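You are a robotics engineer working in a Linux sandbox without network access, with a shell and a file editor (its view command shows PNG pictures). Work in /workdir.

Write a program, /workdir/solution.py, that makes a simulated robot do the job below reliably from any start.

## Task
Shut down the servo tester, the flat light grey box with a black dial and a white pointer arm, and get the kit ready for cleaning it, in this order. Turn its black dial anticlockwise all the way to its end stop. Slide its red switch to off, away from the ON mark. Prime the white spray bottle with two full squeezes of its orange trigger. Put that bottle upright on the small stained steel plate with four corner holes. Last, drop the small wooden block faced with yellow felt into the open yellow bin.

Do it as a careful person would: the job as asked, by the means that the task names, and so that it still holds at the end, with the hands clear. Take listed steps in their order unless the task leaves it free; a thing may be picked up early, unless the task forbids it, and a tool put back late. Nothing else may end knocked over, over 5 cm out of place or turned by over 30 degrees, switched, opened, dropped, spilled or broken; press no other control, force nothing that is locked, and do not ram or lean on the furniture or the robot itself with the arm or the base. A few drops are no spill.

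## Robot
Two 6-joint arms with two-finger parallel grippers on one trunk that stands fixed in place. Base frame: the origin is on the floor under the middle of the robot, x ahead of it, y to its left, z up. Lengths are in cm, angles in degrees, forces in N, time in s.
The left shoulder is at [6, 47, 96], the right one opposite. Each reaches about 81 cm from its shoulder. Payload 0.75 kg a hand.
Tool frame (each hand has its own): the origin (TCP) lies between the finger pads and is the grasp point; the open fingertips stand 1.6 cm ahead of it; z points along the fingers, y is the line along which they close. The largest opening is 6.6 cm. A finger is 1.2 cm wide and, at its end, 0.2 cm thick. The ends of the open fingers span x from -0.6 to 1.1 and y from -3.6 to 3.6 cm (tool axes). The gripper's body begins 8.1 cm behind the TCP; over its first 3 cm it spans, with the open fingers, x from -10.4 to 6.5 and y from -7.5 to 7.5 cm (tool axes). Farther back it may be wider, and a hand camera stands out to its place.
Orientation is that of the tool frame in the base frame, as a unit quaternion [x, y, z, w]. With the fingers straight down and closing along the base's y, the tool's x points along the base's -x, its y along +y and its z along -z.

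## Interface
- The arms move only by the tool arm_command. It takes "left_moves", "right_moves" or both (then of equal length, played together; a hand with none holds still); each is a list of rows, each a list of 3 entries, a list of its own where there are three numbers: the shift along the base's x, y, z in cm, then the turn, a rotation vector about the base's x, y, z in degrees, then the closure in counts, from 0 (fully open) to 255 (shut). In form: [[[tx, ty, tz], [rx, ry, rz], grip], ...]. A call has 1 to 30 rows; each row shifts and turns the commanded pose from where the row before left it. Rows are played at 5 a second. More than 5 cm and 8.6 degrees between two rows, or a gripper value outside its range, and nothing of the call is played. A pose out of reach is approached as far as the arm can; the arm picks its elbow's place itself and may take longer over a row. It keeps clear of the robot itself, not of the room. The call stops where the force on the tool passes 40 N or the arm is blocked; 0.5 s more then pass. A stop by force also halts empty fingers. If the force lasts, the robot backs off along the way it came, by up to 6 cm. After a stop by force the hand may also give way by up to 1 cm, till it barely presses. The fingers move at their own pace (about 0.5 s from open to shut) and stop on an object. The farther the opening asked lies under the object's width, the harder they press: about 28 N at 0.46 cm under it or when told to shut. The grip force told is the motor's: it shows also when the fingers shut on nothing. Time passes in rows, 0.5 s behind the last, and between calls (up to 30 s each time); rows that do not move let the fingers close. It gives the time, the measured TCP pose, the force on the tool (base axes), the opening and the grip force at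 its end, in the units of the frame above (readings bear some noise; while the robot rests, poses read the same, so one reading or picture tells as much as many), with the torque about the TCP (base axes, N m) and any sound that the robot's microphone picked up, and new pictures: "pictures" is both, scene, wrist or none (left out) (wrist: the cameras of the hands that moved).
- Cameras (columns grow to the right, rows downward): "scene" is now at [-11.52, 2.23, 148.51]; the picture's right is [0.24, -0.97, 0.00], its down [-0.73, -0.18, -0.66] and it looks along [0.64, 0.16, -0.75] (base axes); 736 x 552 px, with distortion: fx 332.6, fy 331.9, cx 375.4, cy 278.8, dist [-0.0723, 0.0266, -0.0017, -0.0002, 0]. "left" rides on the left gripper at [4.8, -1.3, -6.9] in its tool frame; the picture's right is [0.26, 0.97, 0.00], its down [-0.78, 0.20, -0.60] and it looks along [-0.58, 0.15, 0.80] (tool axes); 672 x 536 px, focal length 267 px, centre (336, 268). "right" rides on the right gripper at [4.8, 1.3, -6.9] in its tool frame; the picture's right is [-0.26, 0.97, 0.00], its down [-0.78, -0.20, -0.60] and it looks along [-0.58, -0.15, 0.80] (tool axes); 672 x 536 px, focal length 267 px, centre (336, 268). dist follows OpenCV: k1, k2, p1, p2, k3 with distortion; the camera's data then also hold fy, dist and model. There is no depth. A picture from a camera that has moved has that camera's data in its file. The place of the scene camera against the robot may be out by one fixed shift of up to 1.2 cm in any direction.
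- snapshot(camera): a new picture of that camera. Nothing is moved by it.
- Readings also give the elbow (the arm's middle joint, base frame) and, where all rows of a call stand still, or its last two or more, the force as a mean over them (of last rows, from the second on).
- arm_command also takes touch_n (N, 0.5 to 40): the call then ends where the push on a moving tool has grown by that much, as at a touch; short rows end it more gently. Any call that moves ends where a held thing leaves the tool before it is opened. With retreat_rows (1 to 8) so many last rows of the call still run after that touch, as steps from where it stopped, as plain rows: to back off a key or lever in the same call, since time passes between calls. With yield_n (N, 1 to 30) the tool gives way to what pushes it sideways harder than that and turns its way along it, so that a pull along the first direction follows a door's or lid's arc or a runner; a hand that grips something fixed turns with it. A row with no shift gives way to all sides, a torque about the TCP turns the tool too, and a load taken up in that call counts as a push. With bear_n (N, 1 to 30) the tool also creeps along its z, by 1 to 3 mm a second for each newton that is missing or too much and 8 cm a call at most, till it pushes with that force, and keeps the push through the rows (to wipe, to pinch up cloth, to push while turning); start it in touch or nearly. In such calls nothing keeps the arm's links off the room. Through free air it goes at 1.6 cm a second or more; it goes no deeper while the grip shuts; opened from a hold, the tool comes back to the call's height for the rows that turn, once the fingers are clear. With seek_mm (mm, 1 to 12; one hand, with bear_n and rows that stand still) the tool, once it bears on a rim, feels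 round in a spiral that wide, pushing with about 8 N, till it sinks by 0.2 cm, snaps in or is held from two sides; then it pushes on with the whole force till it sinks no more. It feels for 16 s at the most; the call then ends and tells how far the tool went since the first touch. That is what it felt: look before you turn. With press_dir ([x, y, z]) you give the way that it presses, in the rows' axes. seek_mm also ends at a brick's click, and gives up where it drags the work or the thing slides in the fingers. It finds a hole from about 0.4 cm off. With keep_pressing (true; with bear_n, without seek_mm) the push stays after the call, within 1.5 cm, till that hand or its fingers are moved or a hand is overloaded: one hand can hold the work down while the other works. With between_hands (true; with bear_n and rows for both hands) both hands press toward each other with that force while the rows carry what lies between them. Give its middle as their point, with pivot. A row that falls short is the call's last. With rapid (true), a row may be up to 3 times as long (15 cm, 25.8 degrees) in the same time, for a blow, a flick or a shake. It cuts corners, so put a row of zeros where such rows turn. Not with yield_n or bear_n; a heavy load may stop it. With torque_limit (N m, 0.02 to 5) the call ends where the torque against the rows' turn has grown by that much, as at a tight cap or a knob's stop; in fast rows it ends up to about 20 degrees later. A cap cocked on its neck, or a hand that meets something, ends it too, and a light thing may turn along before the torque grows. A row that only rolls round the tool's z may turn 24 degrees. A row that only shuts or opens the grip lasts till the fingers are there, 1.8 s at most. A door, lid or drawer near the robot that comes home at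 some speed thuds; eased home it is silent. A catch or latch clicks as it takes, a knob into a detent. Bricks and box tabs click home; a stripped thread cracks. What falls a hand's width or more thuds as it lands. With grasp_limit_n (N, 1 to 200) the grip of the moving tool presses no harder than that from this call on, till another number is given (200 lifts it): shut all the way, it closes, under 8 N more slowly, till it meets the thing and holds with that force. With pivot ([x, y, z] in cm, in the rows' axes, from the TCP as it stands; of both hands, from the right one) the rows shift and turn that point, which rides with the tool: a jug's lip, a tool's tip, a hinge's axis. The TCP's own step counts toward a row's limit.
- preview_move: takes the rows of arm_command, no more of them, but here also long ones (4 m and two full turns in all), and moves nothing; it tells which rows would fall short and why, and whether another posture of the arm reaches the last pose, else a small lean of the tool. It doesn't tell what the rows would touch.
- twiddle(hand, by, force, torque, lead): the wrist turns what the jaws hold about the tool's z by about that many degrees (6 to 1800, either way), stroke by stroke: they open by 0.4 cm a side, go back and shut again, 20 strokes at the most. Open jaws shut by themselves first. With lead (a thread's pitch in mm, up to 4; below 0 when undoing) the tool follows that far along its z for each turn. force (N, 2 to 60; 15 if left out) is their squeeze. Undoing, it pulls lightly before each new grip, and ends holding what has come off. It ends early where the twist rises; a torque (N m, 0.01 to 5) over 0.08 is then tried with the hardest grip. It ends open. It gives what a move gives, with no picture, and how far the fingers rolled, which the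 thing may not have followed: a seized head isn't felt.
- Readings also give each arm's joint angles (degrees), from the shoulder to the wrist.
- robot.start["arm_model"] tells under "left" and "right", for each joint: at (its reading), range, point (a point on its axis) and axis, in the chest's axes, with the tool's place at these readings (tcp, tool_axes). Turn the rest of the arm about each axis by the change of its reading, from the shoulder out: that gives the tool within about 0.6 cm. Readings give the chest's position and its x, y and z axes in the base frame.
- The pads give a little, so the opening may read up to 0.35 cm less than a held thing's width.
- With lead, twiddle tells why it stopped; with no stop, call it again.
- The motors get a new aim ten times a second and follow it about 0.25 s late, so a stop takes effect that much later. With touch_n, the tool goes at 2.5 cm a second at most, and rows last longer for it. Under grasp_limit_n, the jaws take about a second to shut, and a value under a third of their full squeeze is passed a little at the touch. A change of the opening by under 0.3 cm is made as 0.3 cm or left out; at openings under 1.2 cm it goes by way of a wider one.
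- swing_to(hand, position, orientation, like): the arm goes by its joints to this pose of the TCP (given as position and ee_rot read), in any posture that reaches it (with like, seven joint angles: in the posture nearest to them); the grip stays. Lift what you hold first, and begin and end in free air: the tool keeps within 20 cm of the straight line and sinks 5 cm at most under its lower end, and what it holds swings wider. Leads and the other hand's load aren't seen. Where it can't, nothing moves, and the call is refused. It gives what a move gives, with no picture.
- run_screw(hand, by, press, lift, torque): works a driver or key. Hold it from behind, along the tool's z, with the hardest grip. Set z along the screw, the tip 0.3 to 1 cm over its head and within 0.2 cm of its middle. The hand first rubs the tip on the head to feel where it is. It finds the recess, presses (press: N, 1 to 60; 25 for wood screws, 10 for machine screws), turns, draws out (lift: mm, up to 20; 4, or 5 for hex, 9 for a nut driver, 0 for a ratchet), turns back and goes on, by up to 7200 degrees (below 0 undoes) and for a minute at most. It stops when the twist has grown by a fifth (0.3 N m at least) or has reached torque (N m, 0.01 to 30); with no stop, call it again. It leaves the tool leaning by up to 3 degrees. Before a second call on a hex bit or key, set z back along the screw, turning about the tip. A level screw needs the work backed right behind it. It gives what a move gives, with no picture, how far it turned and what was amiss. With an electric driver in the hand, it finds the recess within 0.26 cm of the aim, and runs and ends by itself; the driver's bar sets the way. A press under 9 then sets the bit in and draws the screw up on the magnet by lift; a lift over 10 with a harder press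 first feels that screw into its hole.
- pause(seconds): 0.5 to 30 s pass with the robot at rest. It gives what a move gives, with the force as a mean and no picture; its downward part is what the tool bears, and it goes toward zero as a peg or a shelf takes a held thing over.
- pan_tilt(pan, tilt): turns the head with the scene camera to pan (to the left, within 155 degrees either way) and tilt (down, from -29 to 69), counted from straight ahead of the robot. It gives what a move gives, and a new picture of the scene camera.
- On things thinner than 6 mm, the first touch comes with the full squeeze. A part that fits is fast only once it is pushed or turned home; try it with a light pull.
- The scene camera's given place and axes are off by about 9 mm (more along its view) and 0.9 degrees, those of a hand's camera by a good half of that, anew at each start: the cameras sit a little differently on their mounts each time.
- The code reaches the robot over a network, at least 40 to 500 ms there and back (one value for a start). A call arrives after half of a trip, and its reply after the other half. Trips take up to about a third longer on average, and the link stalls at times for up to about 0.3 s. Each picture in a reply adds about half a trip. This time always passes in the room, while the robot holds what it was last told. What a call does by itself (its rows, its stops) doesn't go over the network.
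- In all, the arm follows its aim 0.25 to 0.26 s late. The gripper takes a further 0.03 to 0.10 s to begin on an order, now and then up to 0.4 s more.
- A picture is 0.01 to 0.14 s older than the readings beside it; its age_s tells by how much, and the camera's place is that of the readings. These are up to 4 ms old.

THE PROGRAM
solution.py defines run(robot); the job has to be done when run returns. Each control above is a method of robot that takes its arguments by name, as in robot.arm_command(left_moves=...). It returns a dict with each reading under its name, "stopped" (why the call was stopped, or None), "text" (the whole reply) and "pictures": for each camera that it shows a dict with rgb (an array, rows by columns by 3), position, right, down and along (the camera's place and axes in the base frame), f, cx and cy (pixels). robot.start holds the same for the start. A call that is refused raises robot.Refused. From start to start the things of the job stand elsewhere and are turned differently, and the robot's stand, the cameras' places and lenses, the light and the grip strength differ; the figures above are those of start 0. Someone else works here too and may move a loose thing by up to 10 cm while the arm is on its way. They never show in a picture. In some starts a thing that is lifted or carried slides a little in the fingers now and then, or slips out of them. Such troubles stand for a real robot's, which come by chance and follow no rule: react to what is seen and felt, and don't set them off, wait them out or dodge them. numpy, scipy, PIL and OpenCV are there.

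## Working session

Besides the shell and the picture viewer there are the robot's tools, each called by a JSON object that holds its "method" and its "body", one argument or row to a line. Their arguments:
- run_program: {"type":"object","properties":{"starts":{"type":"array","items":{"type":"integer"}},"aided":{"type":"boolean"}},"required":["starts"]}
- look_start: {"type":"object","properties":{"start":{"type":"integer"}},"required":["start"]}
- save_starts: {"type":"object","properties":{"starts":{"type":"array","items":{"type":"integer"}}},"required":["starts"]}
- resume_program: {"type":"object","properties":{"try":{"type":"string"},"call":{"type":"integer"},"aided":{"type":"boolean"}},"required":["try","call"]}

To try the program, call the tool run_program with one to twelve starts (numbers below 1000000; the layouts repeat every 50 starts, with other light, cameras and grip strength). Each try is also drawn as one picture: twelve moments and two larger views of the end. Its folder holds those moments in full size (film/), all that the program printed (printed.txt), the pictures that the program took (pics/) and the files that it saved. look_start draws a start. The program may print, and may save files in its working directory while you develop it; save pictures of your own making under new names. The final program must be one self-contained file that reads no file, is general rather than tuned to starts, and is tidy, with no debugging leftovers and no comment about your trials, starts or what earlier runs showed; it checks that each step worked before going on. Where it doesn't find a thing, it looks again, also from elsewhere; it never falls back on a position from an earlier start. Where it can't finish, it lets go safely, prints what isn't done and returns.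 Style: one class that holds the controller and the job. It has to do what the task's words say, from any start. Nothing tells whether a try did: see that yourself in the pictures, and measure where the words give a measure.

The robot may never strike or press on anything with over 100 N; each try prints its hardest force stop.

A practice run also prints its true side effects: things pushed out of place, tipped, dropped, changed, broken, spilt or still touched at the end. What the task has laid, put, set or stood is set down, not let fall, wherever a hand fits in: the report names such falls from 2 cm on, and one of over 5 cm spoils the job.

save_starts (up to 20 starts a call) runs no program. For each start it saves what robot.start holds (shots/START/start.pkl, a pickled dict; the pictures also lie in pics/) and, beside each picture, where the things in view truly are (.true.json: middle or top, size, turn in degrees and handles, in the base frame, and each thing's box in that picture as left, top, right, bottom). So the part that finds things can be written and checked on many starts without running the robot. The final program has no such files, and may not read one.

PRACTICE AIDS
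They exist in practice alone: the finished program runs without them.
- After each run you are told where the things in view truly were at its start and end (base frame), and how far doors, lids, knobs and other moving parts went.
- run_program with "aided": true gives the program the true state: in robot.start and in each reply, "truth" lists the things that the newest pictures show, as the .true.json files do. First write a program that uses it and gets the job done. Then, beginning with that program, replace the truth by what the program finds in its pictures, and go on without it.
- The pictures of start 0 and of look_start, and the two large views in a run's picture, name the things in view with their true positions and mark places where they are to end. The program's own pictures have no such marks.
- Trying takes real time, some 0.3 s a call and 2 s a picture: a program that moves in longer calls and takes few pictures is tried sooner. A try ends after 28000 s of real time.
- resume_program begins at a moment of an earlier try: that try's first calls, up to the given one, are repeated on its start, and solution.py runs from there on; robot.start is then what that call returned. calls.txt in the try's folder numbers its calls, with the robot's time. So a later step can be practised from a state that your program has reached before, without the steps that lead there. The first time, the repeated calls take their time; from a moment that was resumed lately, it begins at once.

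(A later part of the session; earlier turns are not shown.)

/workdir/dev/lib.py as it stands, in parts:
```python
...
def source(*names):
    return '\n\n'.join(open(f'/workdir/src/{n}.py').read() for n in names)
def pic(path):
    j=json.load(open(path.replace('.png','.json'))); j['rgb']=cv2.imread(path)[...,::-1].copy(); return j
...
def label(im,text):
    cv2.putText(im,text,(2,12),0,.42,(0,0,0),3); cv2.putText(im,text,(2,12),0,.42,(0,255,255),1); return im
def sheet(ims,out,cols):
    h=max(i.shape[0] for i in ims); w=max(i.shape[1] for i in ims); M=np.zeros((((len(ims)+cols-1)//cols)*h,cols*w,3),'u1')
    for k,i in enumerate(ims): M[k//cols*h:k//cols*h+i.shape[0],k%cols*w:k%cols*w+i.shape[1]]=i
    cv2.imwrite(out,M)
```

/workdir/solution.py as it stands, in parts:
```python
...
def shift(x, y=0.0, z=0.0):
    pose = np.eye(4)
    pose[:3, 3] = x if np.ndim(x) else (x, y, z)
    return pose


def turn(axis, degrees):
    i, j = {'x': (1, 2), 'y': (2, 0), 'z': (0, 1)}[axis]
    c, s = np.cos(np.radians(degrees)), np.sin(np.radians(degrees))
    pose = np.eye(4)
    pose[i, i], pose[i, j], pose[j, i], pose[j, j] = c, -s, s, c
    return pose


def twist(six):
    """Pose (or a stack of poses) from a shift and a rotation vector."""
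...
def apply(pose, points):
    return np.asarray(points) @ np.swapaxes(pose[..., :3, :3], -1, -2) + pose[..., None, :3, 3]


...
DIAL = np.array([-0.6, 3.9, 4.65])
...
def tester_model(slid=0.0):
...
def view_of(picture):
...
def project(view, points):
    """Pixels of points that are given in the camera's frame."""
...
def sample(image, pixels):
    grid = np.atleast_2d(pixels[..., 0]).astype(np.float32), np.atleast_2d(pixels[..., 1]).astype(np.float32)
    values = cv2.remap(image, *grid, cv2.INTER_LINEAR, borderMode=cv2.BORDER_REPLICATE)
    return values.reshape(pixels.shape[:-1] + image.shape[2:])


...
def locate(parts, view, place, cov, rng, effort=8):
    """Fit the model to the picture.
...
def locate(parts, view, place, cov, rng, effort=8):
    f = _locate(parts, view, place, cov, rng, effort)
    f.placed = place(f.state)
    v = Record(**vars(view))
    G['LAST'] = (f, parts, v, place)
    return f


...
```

{"method": "run_program", "body": {
  "starts": [0],
  "aided": true
}}

```text
start 0: the program ran to its end; ended at 361 s after 318 calls; force stops 0; side effects: servo jig was pushed out of place; picture: runs/011_start0/film.png
truly, at the start (base frame, cm): servo dial middle [47.4, -26.1, 94.3], turned to 80.0 degrees (shut 0.0, open 120.0); servo tester switch middle [45.6, -22.6, 93.8], slid to 1.0 (shut 0.0, open 1.0); flux remover bottle trigger middle [40.7, -3.9, 108.0], turned to -0.0 degrees (shut 0.0, open 20.0); flux remover bottle middle [43.4, -2.6, 101.2], turned 25.0 degrees; steel plate middle [52.0, 12.0, 90.2], turned -90.0 degrees; felt block middle [38.5, 18.0, 91.8], turned -8.0 degrees; parts bin middle [40.4, 33.9, 92.6], turned -176.0 degrees; sweep key middle [44.5, -29.2, 93.4], slid to -0.0 (shut 0.0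, open 0.2); servo tester middle [48.0, -30.0, 92.7], turned -90.0 degrees; servo horn middle [48.6, -34.8, 95.8], turned to 20.1 degrees (shut -70.0, open 70.0)
truly, at the end (base frame, cm): servo dial middle [48.2, -32.5, 94.3], turned to 0.0 degrees (shut 0.0, open 120.0); servo tester switch middle [45.1, -35.6, 93.8], slid to -0.0 (shut 0.0, open 1.0); flux remover bottle trigger middle [48.4, 8.7, 108.5], turned to -0.0 degrees (shut 0.0, open 20.0); flux remover bottle middle [50.6, 10.8, 101.7], turned 45.0 degrees; steel plate middle [52.0, 12.0, 90.2], turned -90.0 degrees; felt block middle [40.0, 34.3, 92.2], turned -5.0 degrees; parts bin middle [40.4, 33.9, 92.6], turned -176.0 degrees; sanding block middle [44.0, 56.0, 91.5], turned -85.0 degrees; vice jaw middle [36.1, 77.0, 97.0], slid to 0.0 (shut 0.0, open 8.0); vice screw bar middle [28.6, 77.0, 94.6], turned to 0.0 degrees (shut 0.0, open 200.0); sweep key middle [51.6, -35.0, 93.4], slid to -0.0 (shut 0.0, open 0.2); printed panel middle [57.0, 56.0, 90.6], turned -87.0 degrees; servo tester middle [52.0, -31.4, 92.7], turned 7.0 degrees; servo horn middle [55.7, -30.7, 95.8], turned to -60.0 degrees (shut -70.0, open 70.0); spare fuse middle [63.0, -50.5, 91.8], turned -90.0 degrees; spare fuse middle [63.0, -55.0, 91.8], turned -90.0 degrees
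truly, parts that move: servo dial turns from 0 (shut) to 120 (open) degrees: 80 at the start, -0 to 80.3 on the way, 0 at the end; servo tester switch slides from 0 (shut) to 10 (open) mm: 10 at the start, -0 to 10 on the way, -0 at the end; flux remover bottle trigger turns from 0 (shut) to 20 (open) degrees: -0 at the start, -0 to 20 on the way, -0 at the end; sweep key slides from 0 (shut) to 2 (open) mm: -0 at the start, -0 to -0 on the way, -0 at the end; servo horn turns from -70 (shut) to 70 (open) degrees: 20.1 at the start, -60 to 20.1 on the way, -60 at the end; test key slides from 0 (shut) to 2 (open) mm: -0 at the start, -0 to -0 on the way, -0 at the end; vice jaw slides from 0 (shut) to 80 (open) mm: 0 at the start, 0 to 0 on the way, 0 at the end; vice screw bar turns from 0 (shut) to 200 (open) degrees: 0 at the start, 0 to 0 on the way, 0 at the end
Setback (turn the dial to its stop): the tester is not where it was
Setback (drop the block into the bin): the block is not where it was
All done.
```

```bash
cd /workdir; cut -c1-230 runs/011_start0/log.txt
```

```text
  6.3 [4] == turn the dial to its stop
  7.6 [6] survey 4.1s bottle 0.44 err(1.9 -1.5 0.0 y-0 t0) block 0.65 err(2.0 -1.0 0.0 y-1 t0) bin 0.53 err(1.8 -1.1 0.0 y1 t0) tester 0.29 err(1.6 -1.9 0.0 y-1 t0) plate 0.35 err(1.9 -1.0 0.0 y-1 t0)
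  7.6 [6] plan 0.1s tester right flip 1 cost 0.24 heading -16 lean 12 [29. 13. 72. -8. 87. 45.]
 15.4 [10]   look tester score 0.57 seen 0.96 err(0.1 -0.4 -0.1 y-3 t0) d [-1.57  1.5  -0.07 -1.77] skew [-0.6 -0.8 -0.2] mount 0.93
 18.0 [13]   look tester score 0.51 seen 0.89 err(0.0 -0.4 -0.1 y-2 t0) d [-0.05 -0.02 -0.    0.43] skew [-0.7 -0.7 -0.4] mount 0.93
 19.4 [15]   look tester score 0.46 seen 0.85 err(0.0 -0.4 -0.1 y-2 t0) d [-0.01  0.05  0.    0.14] skew [-0.7 -0.8 -0.5] mount 0.93
         dial_mark None
 24.2 [20]   closed in, miss [0.03 0.03 0.19] [ 0.2 -0.2 -0.1]
 27.8 [22]   pinch gap 2.18
      [23] heard : click, click
 36.1 [27]   look tester score 0.47 seen 0.44 err(-0.6 -0.1 -0.1 y-7 t0) d [ 0.66  0.14 -0.   10.18] skew [ 1.5 -1.3  3.6] mount 0.93
         dial_mark None
 36.1 [27]    -> False
 41.1 [30] == turn the dial to its stop
 41.1 [31] survey 0.4s bottle 0.44 err(0.4 0.0 0.0 y-0 t0) block 0.58 err(0.5 0.5 0.0 y-1 t0) bin 0.52 err(0.2 0.5 0.0 y1 t0) tester 0.34 err(0.2 -0.5 -0.1 y-1 t0) plate 0.29 err(0.4 0.5 0.0 y-1 t0)
 41.1 [31] plan 0.1s tester right flip 1 cost 0.24 heading -16 lean 12 [31. 12. 73. -9. 87. 47.]
 45.3 [35]   look tester score 0.53 seen 0.97 err(0.1 -0.5 -0.1 y-2 t0) d [-0.19  0.   -0.02 -1.3 ] skew [-0.6 -0.7 -0.1] mount 0.93
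 47.7 [38]   look tester score 0.51 seen 0.89 err(0.1 -0.4 -0.1 y-2 t0) d [0.02 0.06 0.   0.13] skew [-0.7 -0.8 -0.2] mount 0.93
 49.1 [40]   look tester score 0.49 seen 0.86 err(0.0 -0.4 -0.1 y-2 t0) d [-0.02  0.04 -0.    0.17] skew [-0.7 -0.9 -0.2] mount 0.93
         dial_mark -73.78056811958004
 53.0 [44]   closed in, miss [ 0.08 -0.07  0.03] [-0.3  0.2 -0.2]
 56.6 [46]   pinch gap 2.19
 64.8 [51]   look tester score 0.10 seen 0.40 err(-2.6 -1.9 -0.1 y-56 t0) d [-0.06 -0.65  0.   -0.54] skew [-0.7 -0.9 -0.2] mount 0.93
Setback (turn the dial to its stop): the tester is not where it was
 69.9 [54] == turn the dial to its stop
 69.9 [55] survey 1.6s bottle 0.43 err(0.3 -0.0 0.0 y-0 t0) block 0.65 err(0.3 0.4 0.0 y-1 t0) bin 0.50 err(0.0 0.4 0.0 y1 t0) tester 0.34 err(0.2 -0.5 0.0 y-0 t0) plate 0.33 err(0.2 0.4 0.0 y-1 t0)
 69.9 [55] plan 0.1s tester right flip 1 cost 0.20 heading -126 lean 0 [ 24.  21.  58.  -0. 101. 150.]
 78.1 [61]   look tester score 0.62 seen 0.84 err(0.0 -0.5 -0.0 y-3 t0) d [-0.09  0.16 -0.05 -2.45] skew [-0.3  0.6 -0.3] mount 0.93
 80.8 [64]   look tester score 0.59 seen 0.76 err(-0.0 -0.5 -0.1 y-3 t0) d [ 0.01  0.03 -0.01  0.06] skew [-0.3  0.6 -0.3] mount 0.93
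 82.2 [66]   look tester score 0.57 seen 0.65 err(-0.1 -0.5 -0.1 y-3 t0) d [-0.    0.03 -0.    0.03] skew [-0.3  0.5 -0.3] mount 0.93
         dial_mark None
 86.1 [70]   closed in, miss [-0.02  0.02 -0.03] [-0.1 -0.   0.1]
 89.5 [72]   pinch gap 2.35
 97.8 [77]   look tester score 0.55 seen 0.90 err(-0.2 -1.0 -0.1 y-9 t0) d [ 0.64 -0.34 -0.   14.43] skew [-0.8 -0.4  6. ] mount 0.93
         dial_mark 57.433630316632886
 97.8 [77]    -> True
103.1 [80] == slide the switch to off
103.1 [81] survey 0.4s bottle 0.43 err(0.1 -0.0 0.0 y-0 t0) block 0.61 err(0.1 0.4 0.0 y-1 t0) bin 0.52 err(-0.2 0.4 0.0 y1 t0) tester 0.32 err(0.0 -0.5 -0.1 y-1 t0) plate 0.30 err(0.0 0.4 0.0 y-1 t0)
103.1 [81] plan 0.1s tester right flip 1 cost 0.00 heading -91 lean 0 [ 22.  13.  71.  -0.  96. 113.]
109.7 [87]   look tester score 0.63 seen 0.71 err(0.2 -0.7 -0.1 y-3 t0) d [-0.16 -0.21 -0.03 -2.36] skew [-1.1  0.6 -0.4] mount 0.93
112.5 [90]   look tester score 0.55 seen 0.63 err(0.2 -0.7 -0.1 y-3 t0) d [-0.    0.03 -0.   -0.06] skew [-1.1  0.5 -0.4] mount 0.93
113.8 [92]   look tester score 0.55 seen 0.41 err(0.2 -0.7 -0.1 y-3 t0) d [ 0.01  0.02  0.   -0.01] skew [-1.1  0.4 -0.4] mount 0.93
         switch_travel 0.10167608711388887
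116.1 [94]   closed in, miss [ 0.02 -0.05 -0.04] [0.1 0.2 0. ]
118.8 [96]   pinch gap 1.54
120.7 [97]   slow move miss [-0.05 -0.14 -0.07] gap 1.54
124.0 [101]   look tester score 0.54 seen 0.43 err(0.2 -0.6 -0.1 y-2 t0) d [-0.86  0.08  0.    1.74] skew [-1.1  0.3 -0.4] mount 0.93
         switch_travel 0.11490523077699993
124.0 [101]    -> False
131.3 [106] == slide the switch to off
131.3 [107] survey 0.4s bottle 0.43 err(0.3 -0.2 0.0 y-0 t0) block 0.63 err(0.3 0.3 0.0 y-1 t0) bin 0.51 err(0.0 0.2 0.0 y1 t0) tester 0.30 err(0.3 -0.7 -0.1 y0 t0) plate 0.34 err(0.2 0.3 0.0 y-1 t0)
131.3 [107] plan 0.1s tester right flip 1 cost 0.00 heading -89 lean 0 [ 21.  12.  72.   0.  96. 109.]
136.9 [112]   look tester score 0.66 seen 0.69 err(0.2 -0.6 -0.1 y-2 t0) d [ 0.08  0.05 -0.02 -2.48] skew [-1.1  0.7 -0.3] mount 0.93
139.7 [115]   look tester score 0.55 seen 0.65 err(0.2 -0.7 -0.1 y-2 t0) d [-0.01  0.05 -0.01  0.02] skew [-1.1  0.6 -0.3] mount 0.93
141.1 [117]   look tester score 0.55 seen 0.41 err(0.1 -0.6 -0.1 y-2 t0) d [ 0.01  0.02  0.   -0.05] skew [-1.1  0.4 -0.3] mount 0.93
         switch_travel 0.10876969489167665
143.5 [119]   closed in, miss [ 0.09 -0.04  0.  ] [-0.3 -0.1 -0.5]
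146.3 [121]   pinch gap 1.54
147.9 [122]   slow move miss [ 0.08 -0.12 -0.05] gap 1.54
151.2 [126]   look tester score 0.56 seen 0.43 err(0.2 -0.6 -0.1 y-3 t0) d [-0.9   0.19  0.    1.48] skew [-1.2  0.3 -0.3] mount 0.93
         switch_travel 0.1283933453942686
151.2 [126]    -> False
157.9 [130] == slide the switch to off
157.9 [131] survey 0.4s bottle 0.45 err(0.2 -0.1 0.0 y-0 t0) block 0.64 err(0.3 0.3 0.0 y-1 t0) bin 0.51 err(-0.0 0.3 0.0 y1 t0) tester 0.35 err(0.2 -0.7 -0.1 y-0 t0) plate 0.35 err(0.2 0.4 0.0 y-1 t0)
157.9 [131] plan 0.1s tester right flip 1 cost 0.00 heading -88 lean 0 [ 19.  11.  73.   0.  95. 107.]
163.4 [136]   look tester score 0.64 seen 0.70 err(0.2 -0.7 -0.1 y-3 t0) d [ 0.02  0.01 -0.01 -2.23] skew [-1.1  0.6 -0.3] mount 0.93
165.6 [139]   look tester score 0.57 seen 0.64 err(0.2 -0.7 -0.1 y-3 t0) d [-0.    0.03 -0.01 -0.03] skew [-1.1  0.5 -0.3] mount 0.93
167.1 [141]   look tester score 0.55 seen 0.40 err(0.2 -0.7 -0.1 y-3 t0) d [ 0.02  0.    0.01 -0.07] skew [-1.1  0.4 -0.3] mount 0.93
         switch_travel 0.11707499505872243
171.1 [145]   closed in, miss [-0.03  0.02  0.05] [-0.1 -0.1  0.1]
173.8 [147]   pinch gap 1.54
175.5 [148]   slow move miss [ 0.06 -0.23 -0.07] gap 1.54
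178.8 [152]   look tester score 0.55 seen 0.42 err(0.2 -0.5 -0.1 y-2 t0) d [-0.87  0.05  0.    1.59] skew [-1.1  0.3 -0.3] mount 0.93
         switch_travel 0.1251846231481611
178.8 [152]    -> False
185.3 [156] == slide the switch to off
185.3 [157] survey 0.5s bottle 0.43 err(0.2 -0.1 0.0 y-0 t0) block 0.63 err(0.3 0.4 0.0 y-1 t0) bin 0.44 err(-0.0 0.3 0.0 y1 t0) tester 0.32 err(0.3 -0.7 -0.1 y-0 t0) plate 0.36 err(0.2 0.4 0.0 y-1 t0)
185.3 [157] plan 0.1s tester right flip 1 cost 0.00 heading -86 lean 0 [ 18.  10.  74.   0.  95. 104.]
190.9 [162]   look tester score 0.66 seen 0.70 err(0.3 -0.6 -0.1 y-2 t0) d [ 0.09  0.05 -0.01 -2.18] skew [-1.1  0.6 -0.3] mount 0.93
193.1 [165]   look tester score 0.58 seen 0.64 err(0.2 -0.6 -0.1 y-2 t0) d [ 0.01  0.03 -0.01  0.04] skew [-1.1  0.5 -0.3] mount 0.93
194.5 [167]   look tester score 0.56 seen 0.41 err(0.2 -0.6 -0.1 y-2 t0) d [-0.01  0.    0.01 -0.  ] skew [-1.1  0.3 -0.3] mount 0.93
         switch_travel 0.11946715474373776
196.8 [169]   closed in, miss [ 0.07  0.04 -0.05] [ 0.2 -0.2  0.1]
199.4 [171]   pinch gap 1.54
201.0 [172]   slow move miss [ 0.07 -0.24 -0.05] gap 1.54
204.3 [176]   look tester score 0.56 seen 0.42 err(0.2 -0.6 -0.1 y-3 t0) d [-0.77  0.16  0.    1.57] skew [-1.2  0.3 -0.3] mount 0.93
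         switch_travel 0.12459291350947
204.3 [176]    -> False
210.8 [180] == slide the switch to off
210.8 [181] survey 0.5s bottle 0.40 err(0.2 -0.0 0.0 y-0 t0) block 0.55 err(0.2 0.4 0.0 y-1 t0) bin 0.49 err(-0.1 0.4 0.0 y1 t0) tester 0.27 err(0.2 -0.7 -0.1 y-1 t0) plate 0.36 err(0.1 0.4 0.0 y-1 t0)
210.8 [181] plan 0.1s tester right flip 1 cost 0.00 heading -85 lean 0 [ 17.  10.  75.   0.  95. 101.]
216.3 [186]   look tester score 0.65 seen 0.70 err(0.2 -0.7 -0.1 y-3 t0) d [ 0.06  0.03 -0.01 -1.72] skew [-1.1  0.5 -0.2] mount 0.93
219.1 [189]   look tester score 0.58 seen 0.63 err(0.2 -0.6 -0.2 y-3 t0) d [ 0.01  0.02 -0.    0.03] skew [-1.1  0.5 -0.2] mount 0.93
220.6 [191]   look tester score 0.55 seen 0.41 err(0.2 -0.6 -0.1 y-3 t0) d [-0.   -0.    0.   -0.01] skew [-1.1  0.3 -0.2] mount 0.93
         switch_travel -0.027069379207481425
225.4 [196]   closed in, miss [ 0.04 -0.02 -0.02] [ 0.2 -0.1 -0.2]
228.0 [198]   pinch gap 1.54
      [199] heard : click
229.6 [199]   slow move miss [-0.01 -0.33  0.07] gap 1.54
232.8 [203]   look tester score 0.59 seen 0.46 err(0.2 -0.6 -0.1 y-3 t0) d [-0.04 -0.04  0.    0.63] skew [-1.1  0.1 -0.3] mount 0.93
         switch_travel 0.9795697785016727
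232.8 [203]    -> True
239.7 [207] == prime the bottle
239.7 [208] survey 0.4s bottle 0.39 err(0.1 0.1 0.0 y-0 t0) block 0.55 err(0.2 0.5 0.0 y-1 t0) bin 0.48 err(-0.1 0.5 0.0 y1 t0) tester 0.26 err(0.3 -0.7 -0.1 y-1 t0) plate 0.34 err(0.1 0.5 0.0 y-1 t0)
239.7 [208] plan 0.0s bottle left flip -1 cost 0.27 heading -65 lean 88 [ 41.   2. 125. -37. -42.  29.]
246.6 [213]   look bottle score 0.42 seen 0.54 err(0.3 0.3 0.0 y-1 t0) d [-0.22 -0.11  0.04 -1.31] skew [-0.2  1.7  3. ] mount 0.72
249.2 [216]   look bottle score 0.46 seen 0.34 err(0.4 0.3 0.0 y-1 t0) d [-0.1  -0.01 -0.    0.25] skew [-0.5  1.5  2.7] mount 0.77
250.8 [218]   look bottle score 0.40 seen 0.15 err(0.3 0.3 0.1 y-1 t0) d [ 0.06 -0.02  0.01 -0.05] skew [-0.3  1.2  2.7] mount 0.81
256.7 [224]   closed in, miss [-0.03  0.01 -0.05] [ 0.4 -0.1  0.2]
      [225] heard : click
258.3 [225]   squeeze gap 4.77
259.6 [226]   squeeze gap 6.59
259.6 [227]   look bottle score 0.34 seen 0.73 err(0.3 0.4 0.1 y-1 t0) d [ 0.28 -0.04 -0.    1.12] skew [0.1 1.2 2.8] mount 0.81
      [230] heard : click
263.2 [230]   squeeze gap 4.74
264.5 [231]   squeeze gap 6.59
264.5 [232]   look bottle score 0.34 seen 0.73 err(0.4 0.4 0.0 y-1 t1) d [ 0.25  0.04 -0.01  0.41] skew [0.1 1.1 3. ] mount 0.81
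266.5 [234]    -> True
274.0 [238] == put the bottle on the plate
274.0 [239] survey 0.4s bottle 0.41 err(0.4 0.3 0.0 y-1 t1) block 0.48 err(0.3 0.7 0.0 y-1 t0) bin 0.54 err(0.1 0.7 0.0 y1 t0) tester 0.31 err(0.4 -0.5 -0.1 y-1 t0) plate 0.33 err(0.2 0.7 0.0 y-1 t0)
274.0 [239] plan 0.0s plate left flip 1 cost 0.47 heading -61 lean 20 [ 31.  22.  63.  10.  77. -31.]
278.1 [243]   look plate score 0.53 seen 0.94 err(-0.3 -0.0 0.1 y3 t0) d [ 0.7  -0.52  0.08  3.54] skew [-0.3  1.8  0.4] mount 0.81
281.1 [245] plan 0.1s bottle left flip 1 cost 0.73 heading -85 lean 75 [  29.   10.  101.   87.   52. -106.]
285.3 [249]   look bottle score 0.44 seen 0.68 err(0.8 -0.4 0.1 y-1 t1) d [-0.86  0.43  0.02 -0.5 ] skew [-0.5  1.8  2.8] mount 0.81
287.8 [252]   look bottle score 0.39 seen 0.43 err(0.6 -0.3 0.1 y-1 t1) d [ 0.16 -0.2   0.04  0.06] skew [0.1 1.6 3.2] mount 0.81
289.2 [254]   look bottle score 0.34 seen 0.33 err(0.6 -0.2 0.1 y-1 t1) d [-0.03 -0.1   0.01  0.22] skew [0.1 1.5 3.3] mount 0.81
294.9 [260]   closed in, miss [-0.04  0.09 -0.01] [ 0.   0.2 -0. ]
297.0 [262]   pinch gap 2.69
301.7 [265]   load score 0.37 seen 0.07 [-0.05  0.03 -0.09  0.01  1.14  0.09]
306.0 [269]   slow move miss [ 0.13  0.19 -0.81] gap 2.69
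307.1 [270]    -> False
313.5 [274] == put the bottle on the plate
313.5 [275] survey 0.5s bottle 0.41 err(0.9 -0.2 0.5 y-0 t0) block 0.45 err(0.8 0.0 0.0 y-1 t0) bin 0.48 err(0.5 -0.1 0.0 y1 t0) tester 0.28 err(0.9 -1.2 -0.1 y-1 t0) plate 0.21 err(0.6 -0.0 0.1 y-0 t0)
313.5 [275]    -> True
313.5 [275] == drop the block into the bin
313.5 [276] survey 1.3s bottle 0.39 err(0.9 -0.3 0.5 y-1 t0) block 0.49 err(0.8 0.0 0.0 y-1 t0) bin 0.48 err(0.5 -0.1 0.0 y1 t0) tester 0.32 err(0.9 -1.2 -0.1 y-1 t0) plate 0.22 err(0.7 -0.0 0.0 y-0 t0)
313.5 [276] plan 0.2s block left flip 1 cost 0.16 heading 171 lean 0 [  41.   16.   70.    0.   94. -148.]
322.0 [282]   look block score 0.57 seen 1.00 err(-0.0 -0.3 0.0 y2 t0) d [-0.79 -0.48  0.01  3.13] skew [0.4 2.6 0.4] mount 0.81
324.4 [285]   look block score 0.02 seen 1.00 err(-3.8 -4.1 0.0 y13 t0) d [ 0. -0. -0.  0.] skew [0.4 2.6 0.4] mount 0.81
Setback (drop the block into the bin): the block is not where it was
331.7 [290] == drop the block into the bin
331.7 [291] survey 1.0s bottle 0.42 err(0.1 -0.6 0.5 y-1 t0) block 0.55 err(-0.0 -0.4 0.0 y-0 t0) bin 0.48 err(-0.4 -0.4 0.0 y1 t0) tester 0.26 err(0.0 -1.5 -0.1 y-1 t0) plate 0.23 err(-0.2 -0.4 0.0 y-0 t0)
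331.7 [291] plan 0.3s block left flip 1 cost 1.17 heading -20 lean 15 [35.  2. 91. -4. 73. 16.]
336.7 [295]   look block score 0.51 seen 1.00 err(0.0 -0.4 -0.0 y3 t0) d [ 0.07 -0.05 -0.02  2.91] skew [-0.5 -0.3  0.5] mount 0.81
339.0 [298]   look block score 0.52 seen 1.00 err(-0.0 -0.3 -0.0 y3 t0) d [-0.12  0.14 -0.    0.38] skew [-0.9 -0.   0.4] mount 0.81
340.4 [300]   look block score 0.52 seen 1.00 err(0.0 -0.2 -0.0 y3 t0) d [0.02 0.05 0.01 0.09] skew [-1.2 -0.   0.6] mount 0.81
342.7 [302]   closed in, miss [-0.05 -0.    0.11] [-0.  -0.  -0.1]
345.4 [304]   pinch gap 4.38
349.8 [307]   load score 0.52 seen 0.82 [ 0.02  0.1  -0.04  0.03  0.53 -0.39]
349.8 [308]   look bin score 0.79 seen 0.33 err(0.1 -0.1 -0.1 y3 t0) d [ 0.48  0.31 -0.12  2.17] skew [-1.6 -1.3  1. ] mount 0.81
351.7 [310]   look bin score 0.75 seen 0.36 err(0.1 -0.1 -0.1 y3 t0) d [-0.01 -0.02 -0.   -0.12] skew [-1.6 -1.3  1. ] mount 0.81
356.2 [315]   look bin score 0.80 seen 0.79 err(0.1 -0.1 -0.1 y3 t0) d [-0.01  0.04  0.    0.16] skew [-1.6 -1.2  1. ] mount 0.81
         bin_filled True
356.2 [315]    -> True
All done.
cpu 26 s
```

View /workdir/runs/011_start0/looks.png

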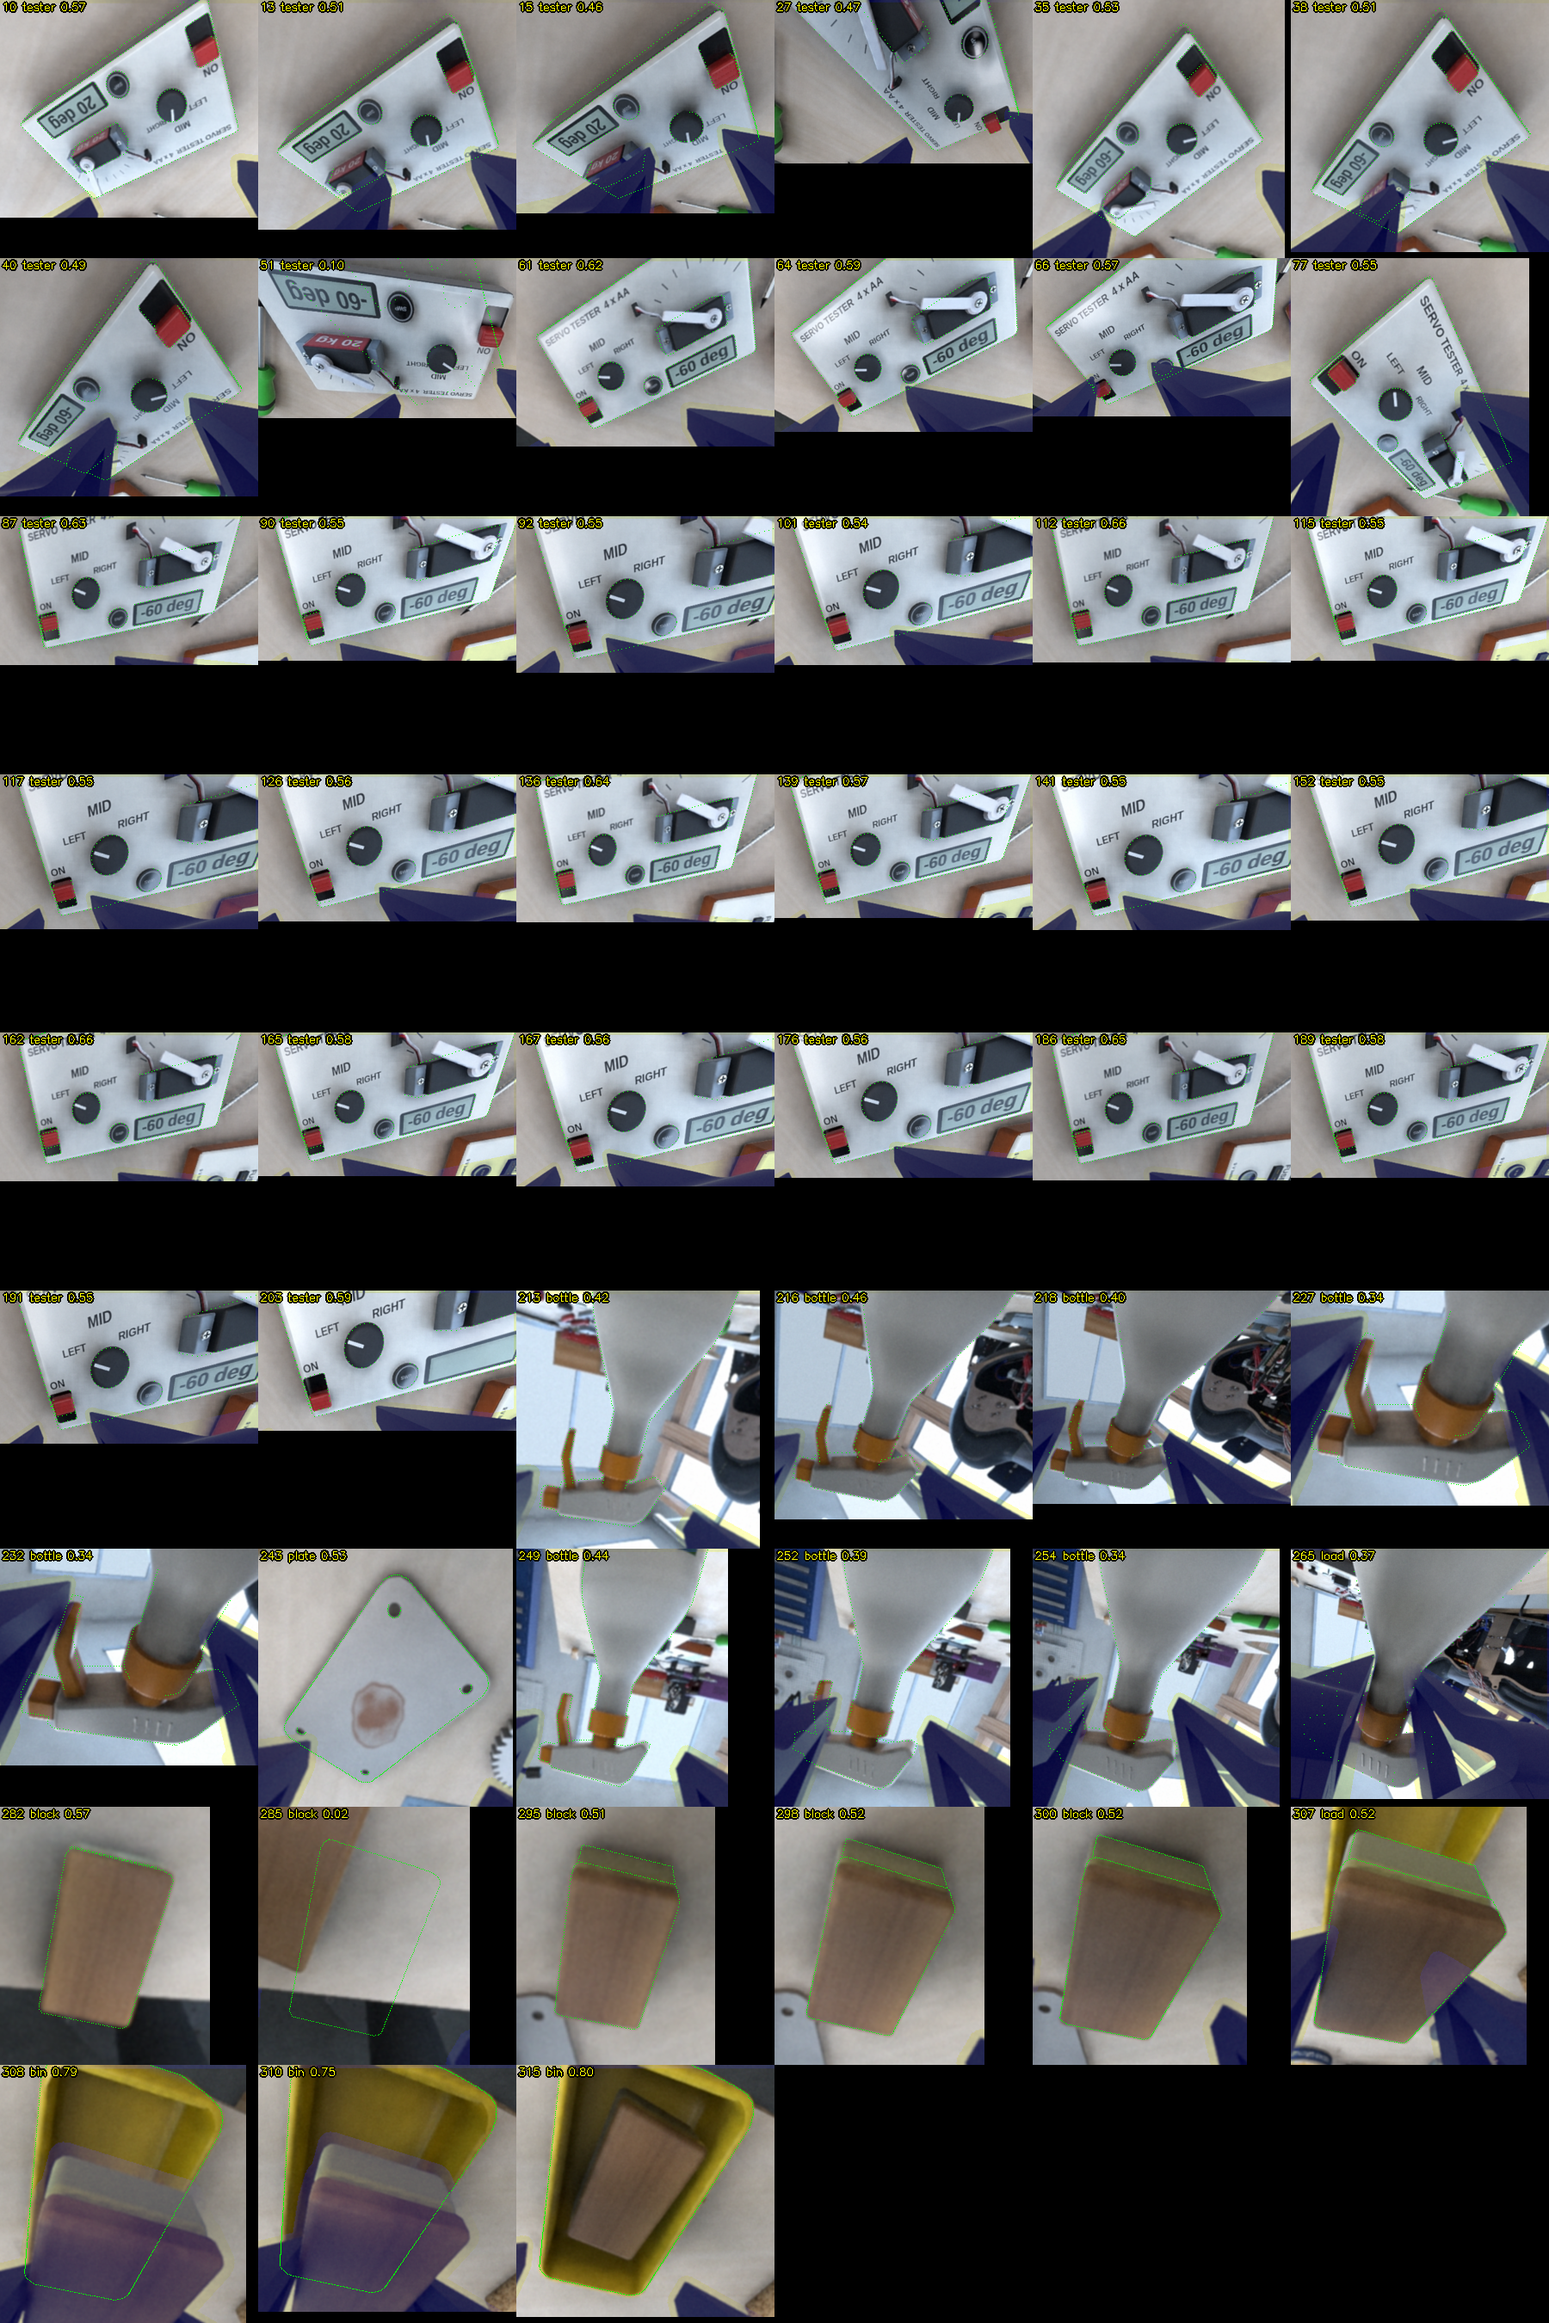

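```bash
cd /workdir; ls -la --time-style=full-iso runs/011_start0/{solution.py,film.png} | cut -c30-; cat > dev/t_mark.py <<'EOF'
import sys; sys.path.insert(0,'/workdir/dev')
from lib import *
exec(source('a_base','b_arm')); G=globals(); rng=np.random.default_rng(0)
parts=tester_model(); ims=[]; data=[]
for n,T in [(n,shift(48,-30,90)) for n in (10,13,15)]+[(n,shift(47.4,-26.1,90)@turn('z',17)@shift(.6,-3.9)) for n in (27,35,38,40)]:
    v=view_of(pic(f'runs/011_start0/pics/{n:03d}_right.png'))
    place=lambda s: inv(v.pose)@T@twist(s)
    f=locate(parts,v,place,np.diag([1,1,.4,2,2,5])**2,rng,20); P=place(f.state); data.append((v,P))
    for z in (0.55,0.75):
        g=np.stack(np.meshgrid(np.linspace(-1.5,1.5,151),np.linspace(1.5,-1.5,151)),-1)
        px=project(v,apply(P,np.dstack([g,np.full(g.shape[:2],z)]).reshape(-1,3)+DIAL)).reshape(151,151,2)
        im=(np.exp(sample(v.log,px))-15).clip(0,255).astype('u1')[...,::-1].copy(); cv2.circle(im,(75,75),47,(0,255,0)); cv2.circle(im,(75,75),1,(0,255,0))
        ims.append(label(im,'%d %.2f %.2f'%(n,z,f.score)))
sheet(ims,'m.png',8)
EOF
rm -f m.png; python dev/t_mark.py
```

```text
015 1970-01-01 00:00:00.000000000 +0000 runs/011_start0/film.png
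850 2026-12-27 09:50:11.495080958 +0000 runs/011_start0/solution.pyTraceback (most recent call last):
  File "/workdir/dev/t_mark.py", line 6, in <module>
    v=view_of(pic(f'runs/011_start0/pics/{n:03d}_right.png'))
              ~~~^^^^^^^^^^^^^^^^^^^^^^^^^^^^^^^^^^^^^^^^^^^
  File "/workdir/dev/lib.py", line 7, in pic
    j=json.load(open(path.replace('.png','.json'))); j['rgb']=cv2.imread(path)[...,::-1].copy(); return j
                ~~~~^^^^^^^^^^^^^^^^^^^^^^^^^^^^^^
FileNotFoundError: [Errno 2] No such file or directory: 'runs/011_start0/pics/010_right.json'
```

View /workdir/m.png

```text
The path /workdir/m.png does not exist. Please provide a valid path.
```

```bash
cd /workdir; ls runs/011_start0/pics | grep png | tr '\n' ' '; sed -n 1,32p runs/011_start0/calls.txt | cut -c1-150; ls runs/011_start0
```

```text
000_left.png 000_right.png 000_scene.png 006_scene.png 007_scene.png 012_right.png 016_right.png 018_right.png 032_right.png 037_scene.png 041_right.png 045_right.png 047_right.png 060_right.png 065_scene.png 072_right.png 076_right.png 078_right.png 091_right.png 096_scene.png 103_right.png 106_right.png 108_right.png 119_right.png 126_scene.png 131_right.png 135_right.png 137_right.png 147_right.png 153_scene.png 158_right.png 161_right.png 164_right.png 176_right.png 181_scene.png 186_right.png 189_right.png 191_right.png 201_right.png 207_scene.png 212_right.png 215_right.png 217_right.png 230_right.png 236_scene.png 241_left.png 244_left.png 246_left.png 256_left.png 261_left.png 269_scene.png 273_left.png 279_left.png 282_left.png 285_left.png 296_left.png 307_scene.png 308_scene.png 314_left.png 317_left.png 324_scene.png 328_left.png 331_left.png 333_left.png 341_left.png 342_left.png 344_left.png 349_left.png 1 1.7 s swing_to
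2 3.2 s swing_to
3 4.9 s swing_to
4 6.3 s swing_to
5 7.6 s pan_tilt
6 7.8 s snapshot
7 12.9 s arm_command
8 14.3 s swing_to
9 15.4 s swing_to
10 15.6 s snapshot
11 16.9 s arm_command
12 18.0 s arm_command
13 18.1 s snapshot
14 19.4 s arm_command
15 19.5 s snapshot
16 20.6 s arm_command
17 21.6 s arm_command
18 22.4 s arm_command
19 23.4 s arm_command
20 24.2 s arm_command
21 26.6 s arm_command
22 27.8 s pause
23 32.0 s arm_command
24 33.9 s arm_command
25 35.1 s arm_command
26 36.1 s arm_command
27 36.3 s snapshot
28 38.6 s arm_command
29 40.1 s swing_to
30 41.1 s swing_to
31 41.2 s snapshot
32 42.7 s arm_command
calls.txt
film
film.png
log.txt
looks.png
pics
printed.txt
solution.py
```

```bash
cd /workdir; sed -i 's/(10,13,15)/(12,16,18)/; s/(27,35,38,40)/(32,41,45,47)/' dev/t_mark.py; rm -f m.png; python dev/t_mark.py
```

```text
(no output)
```

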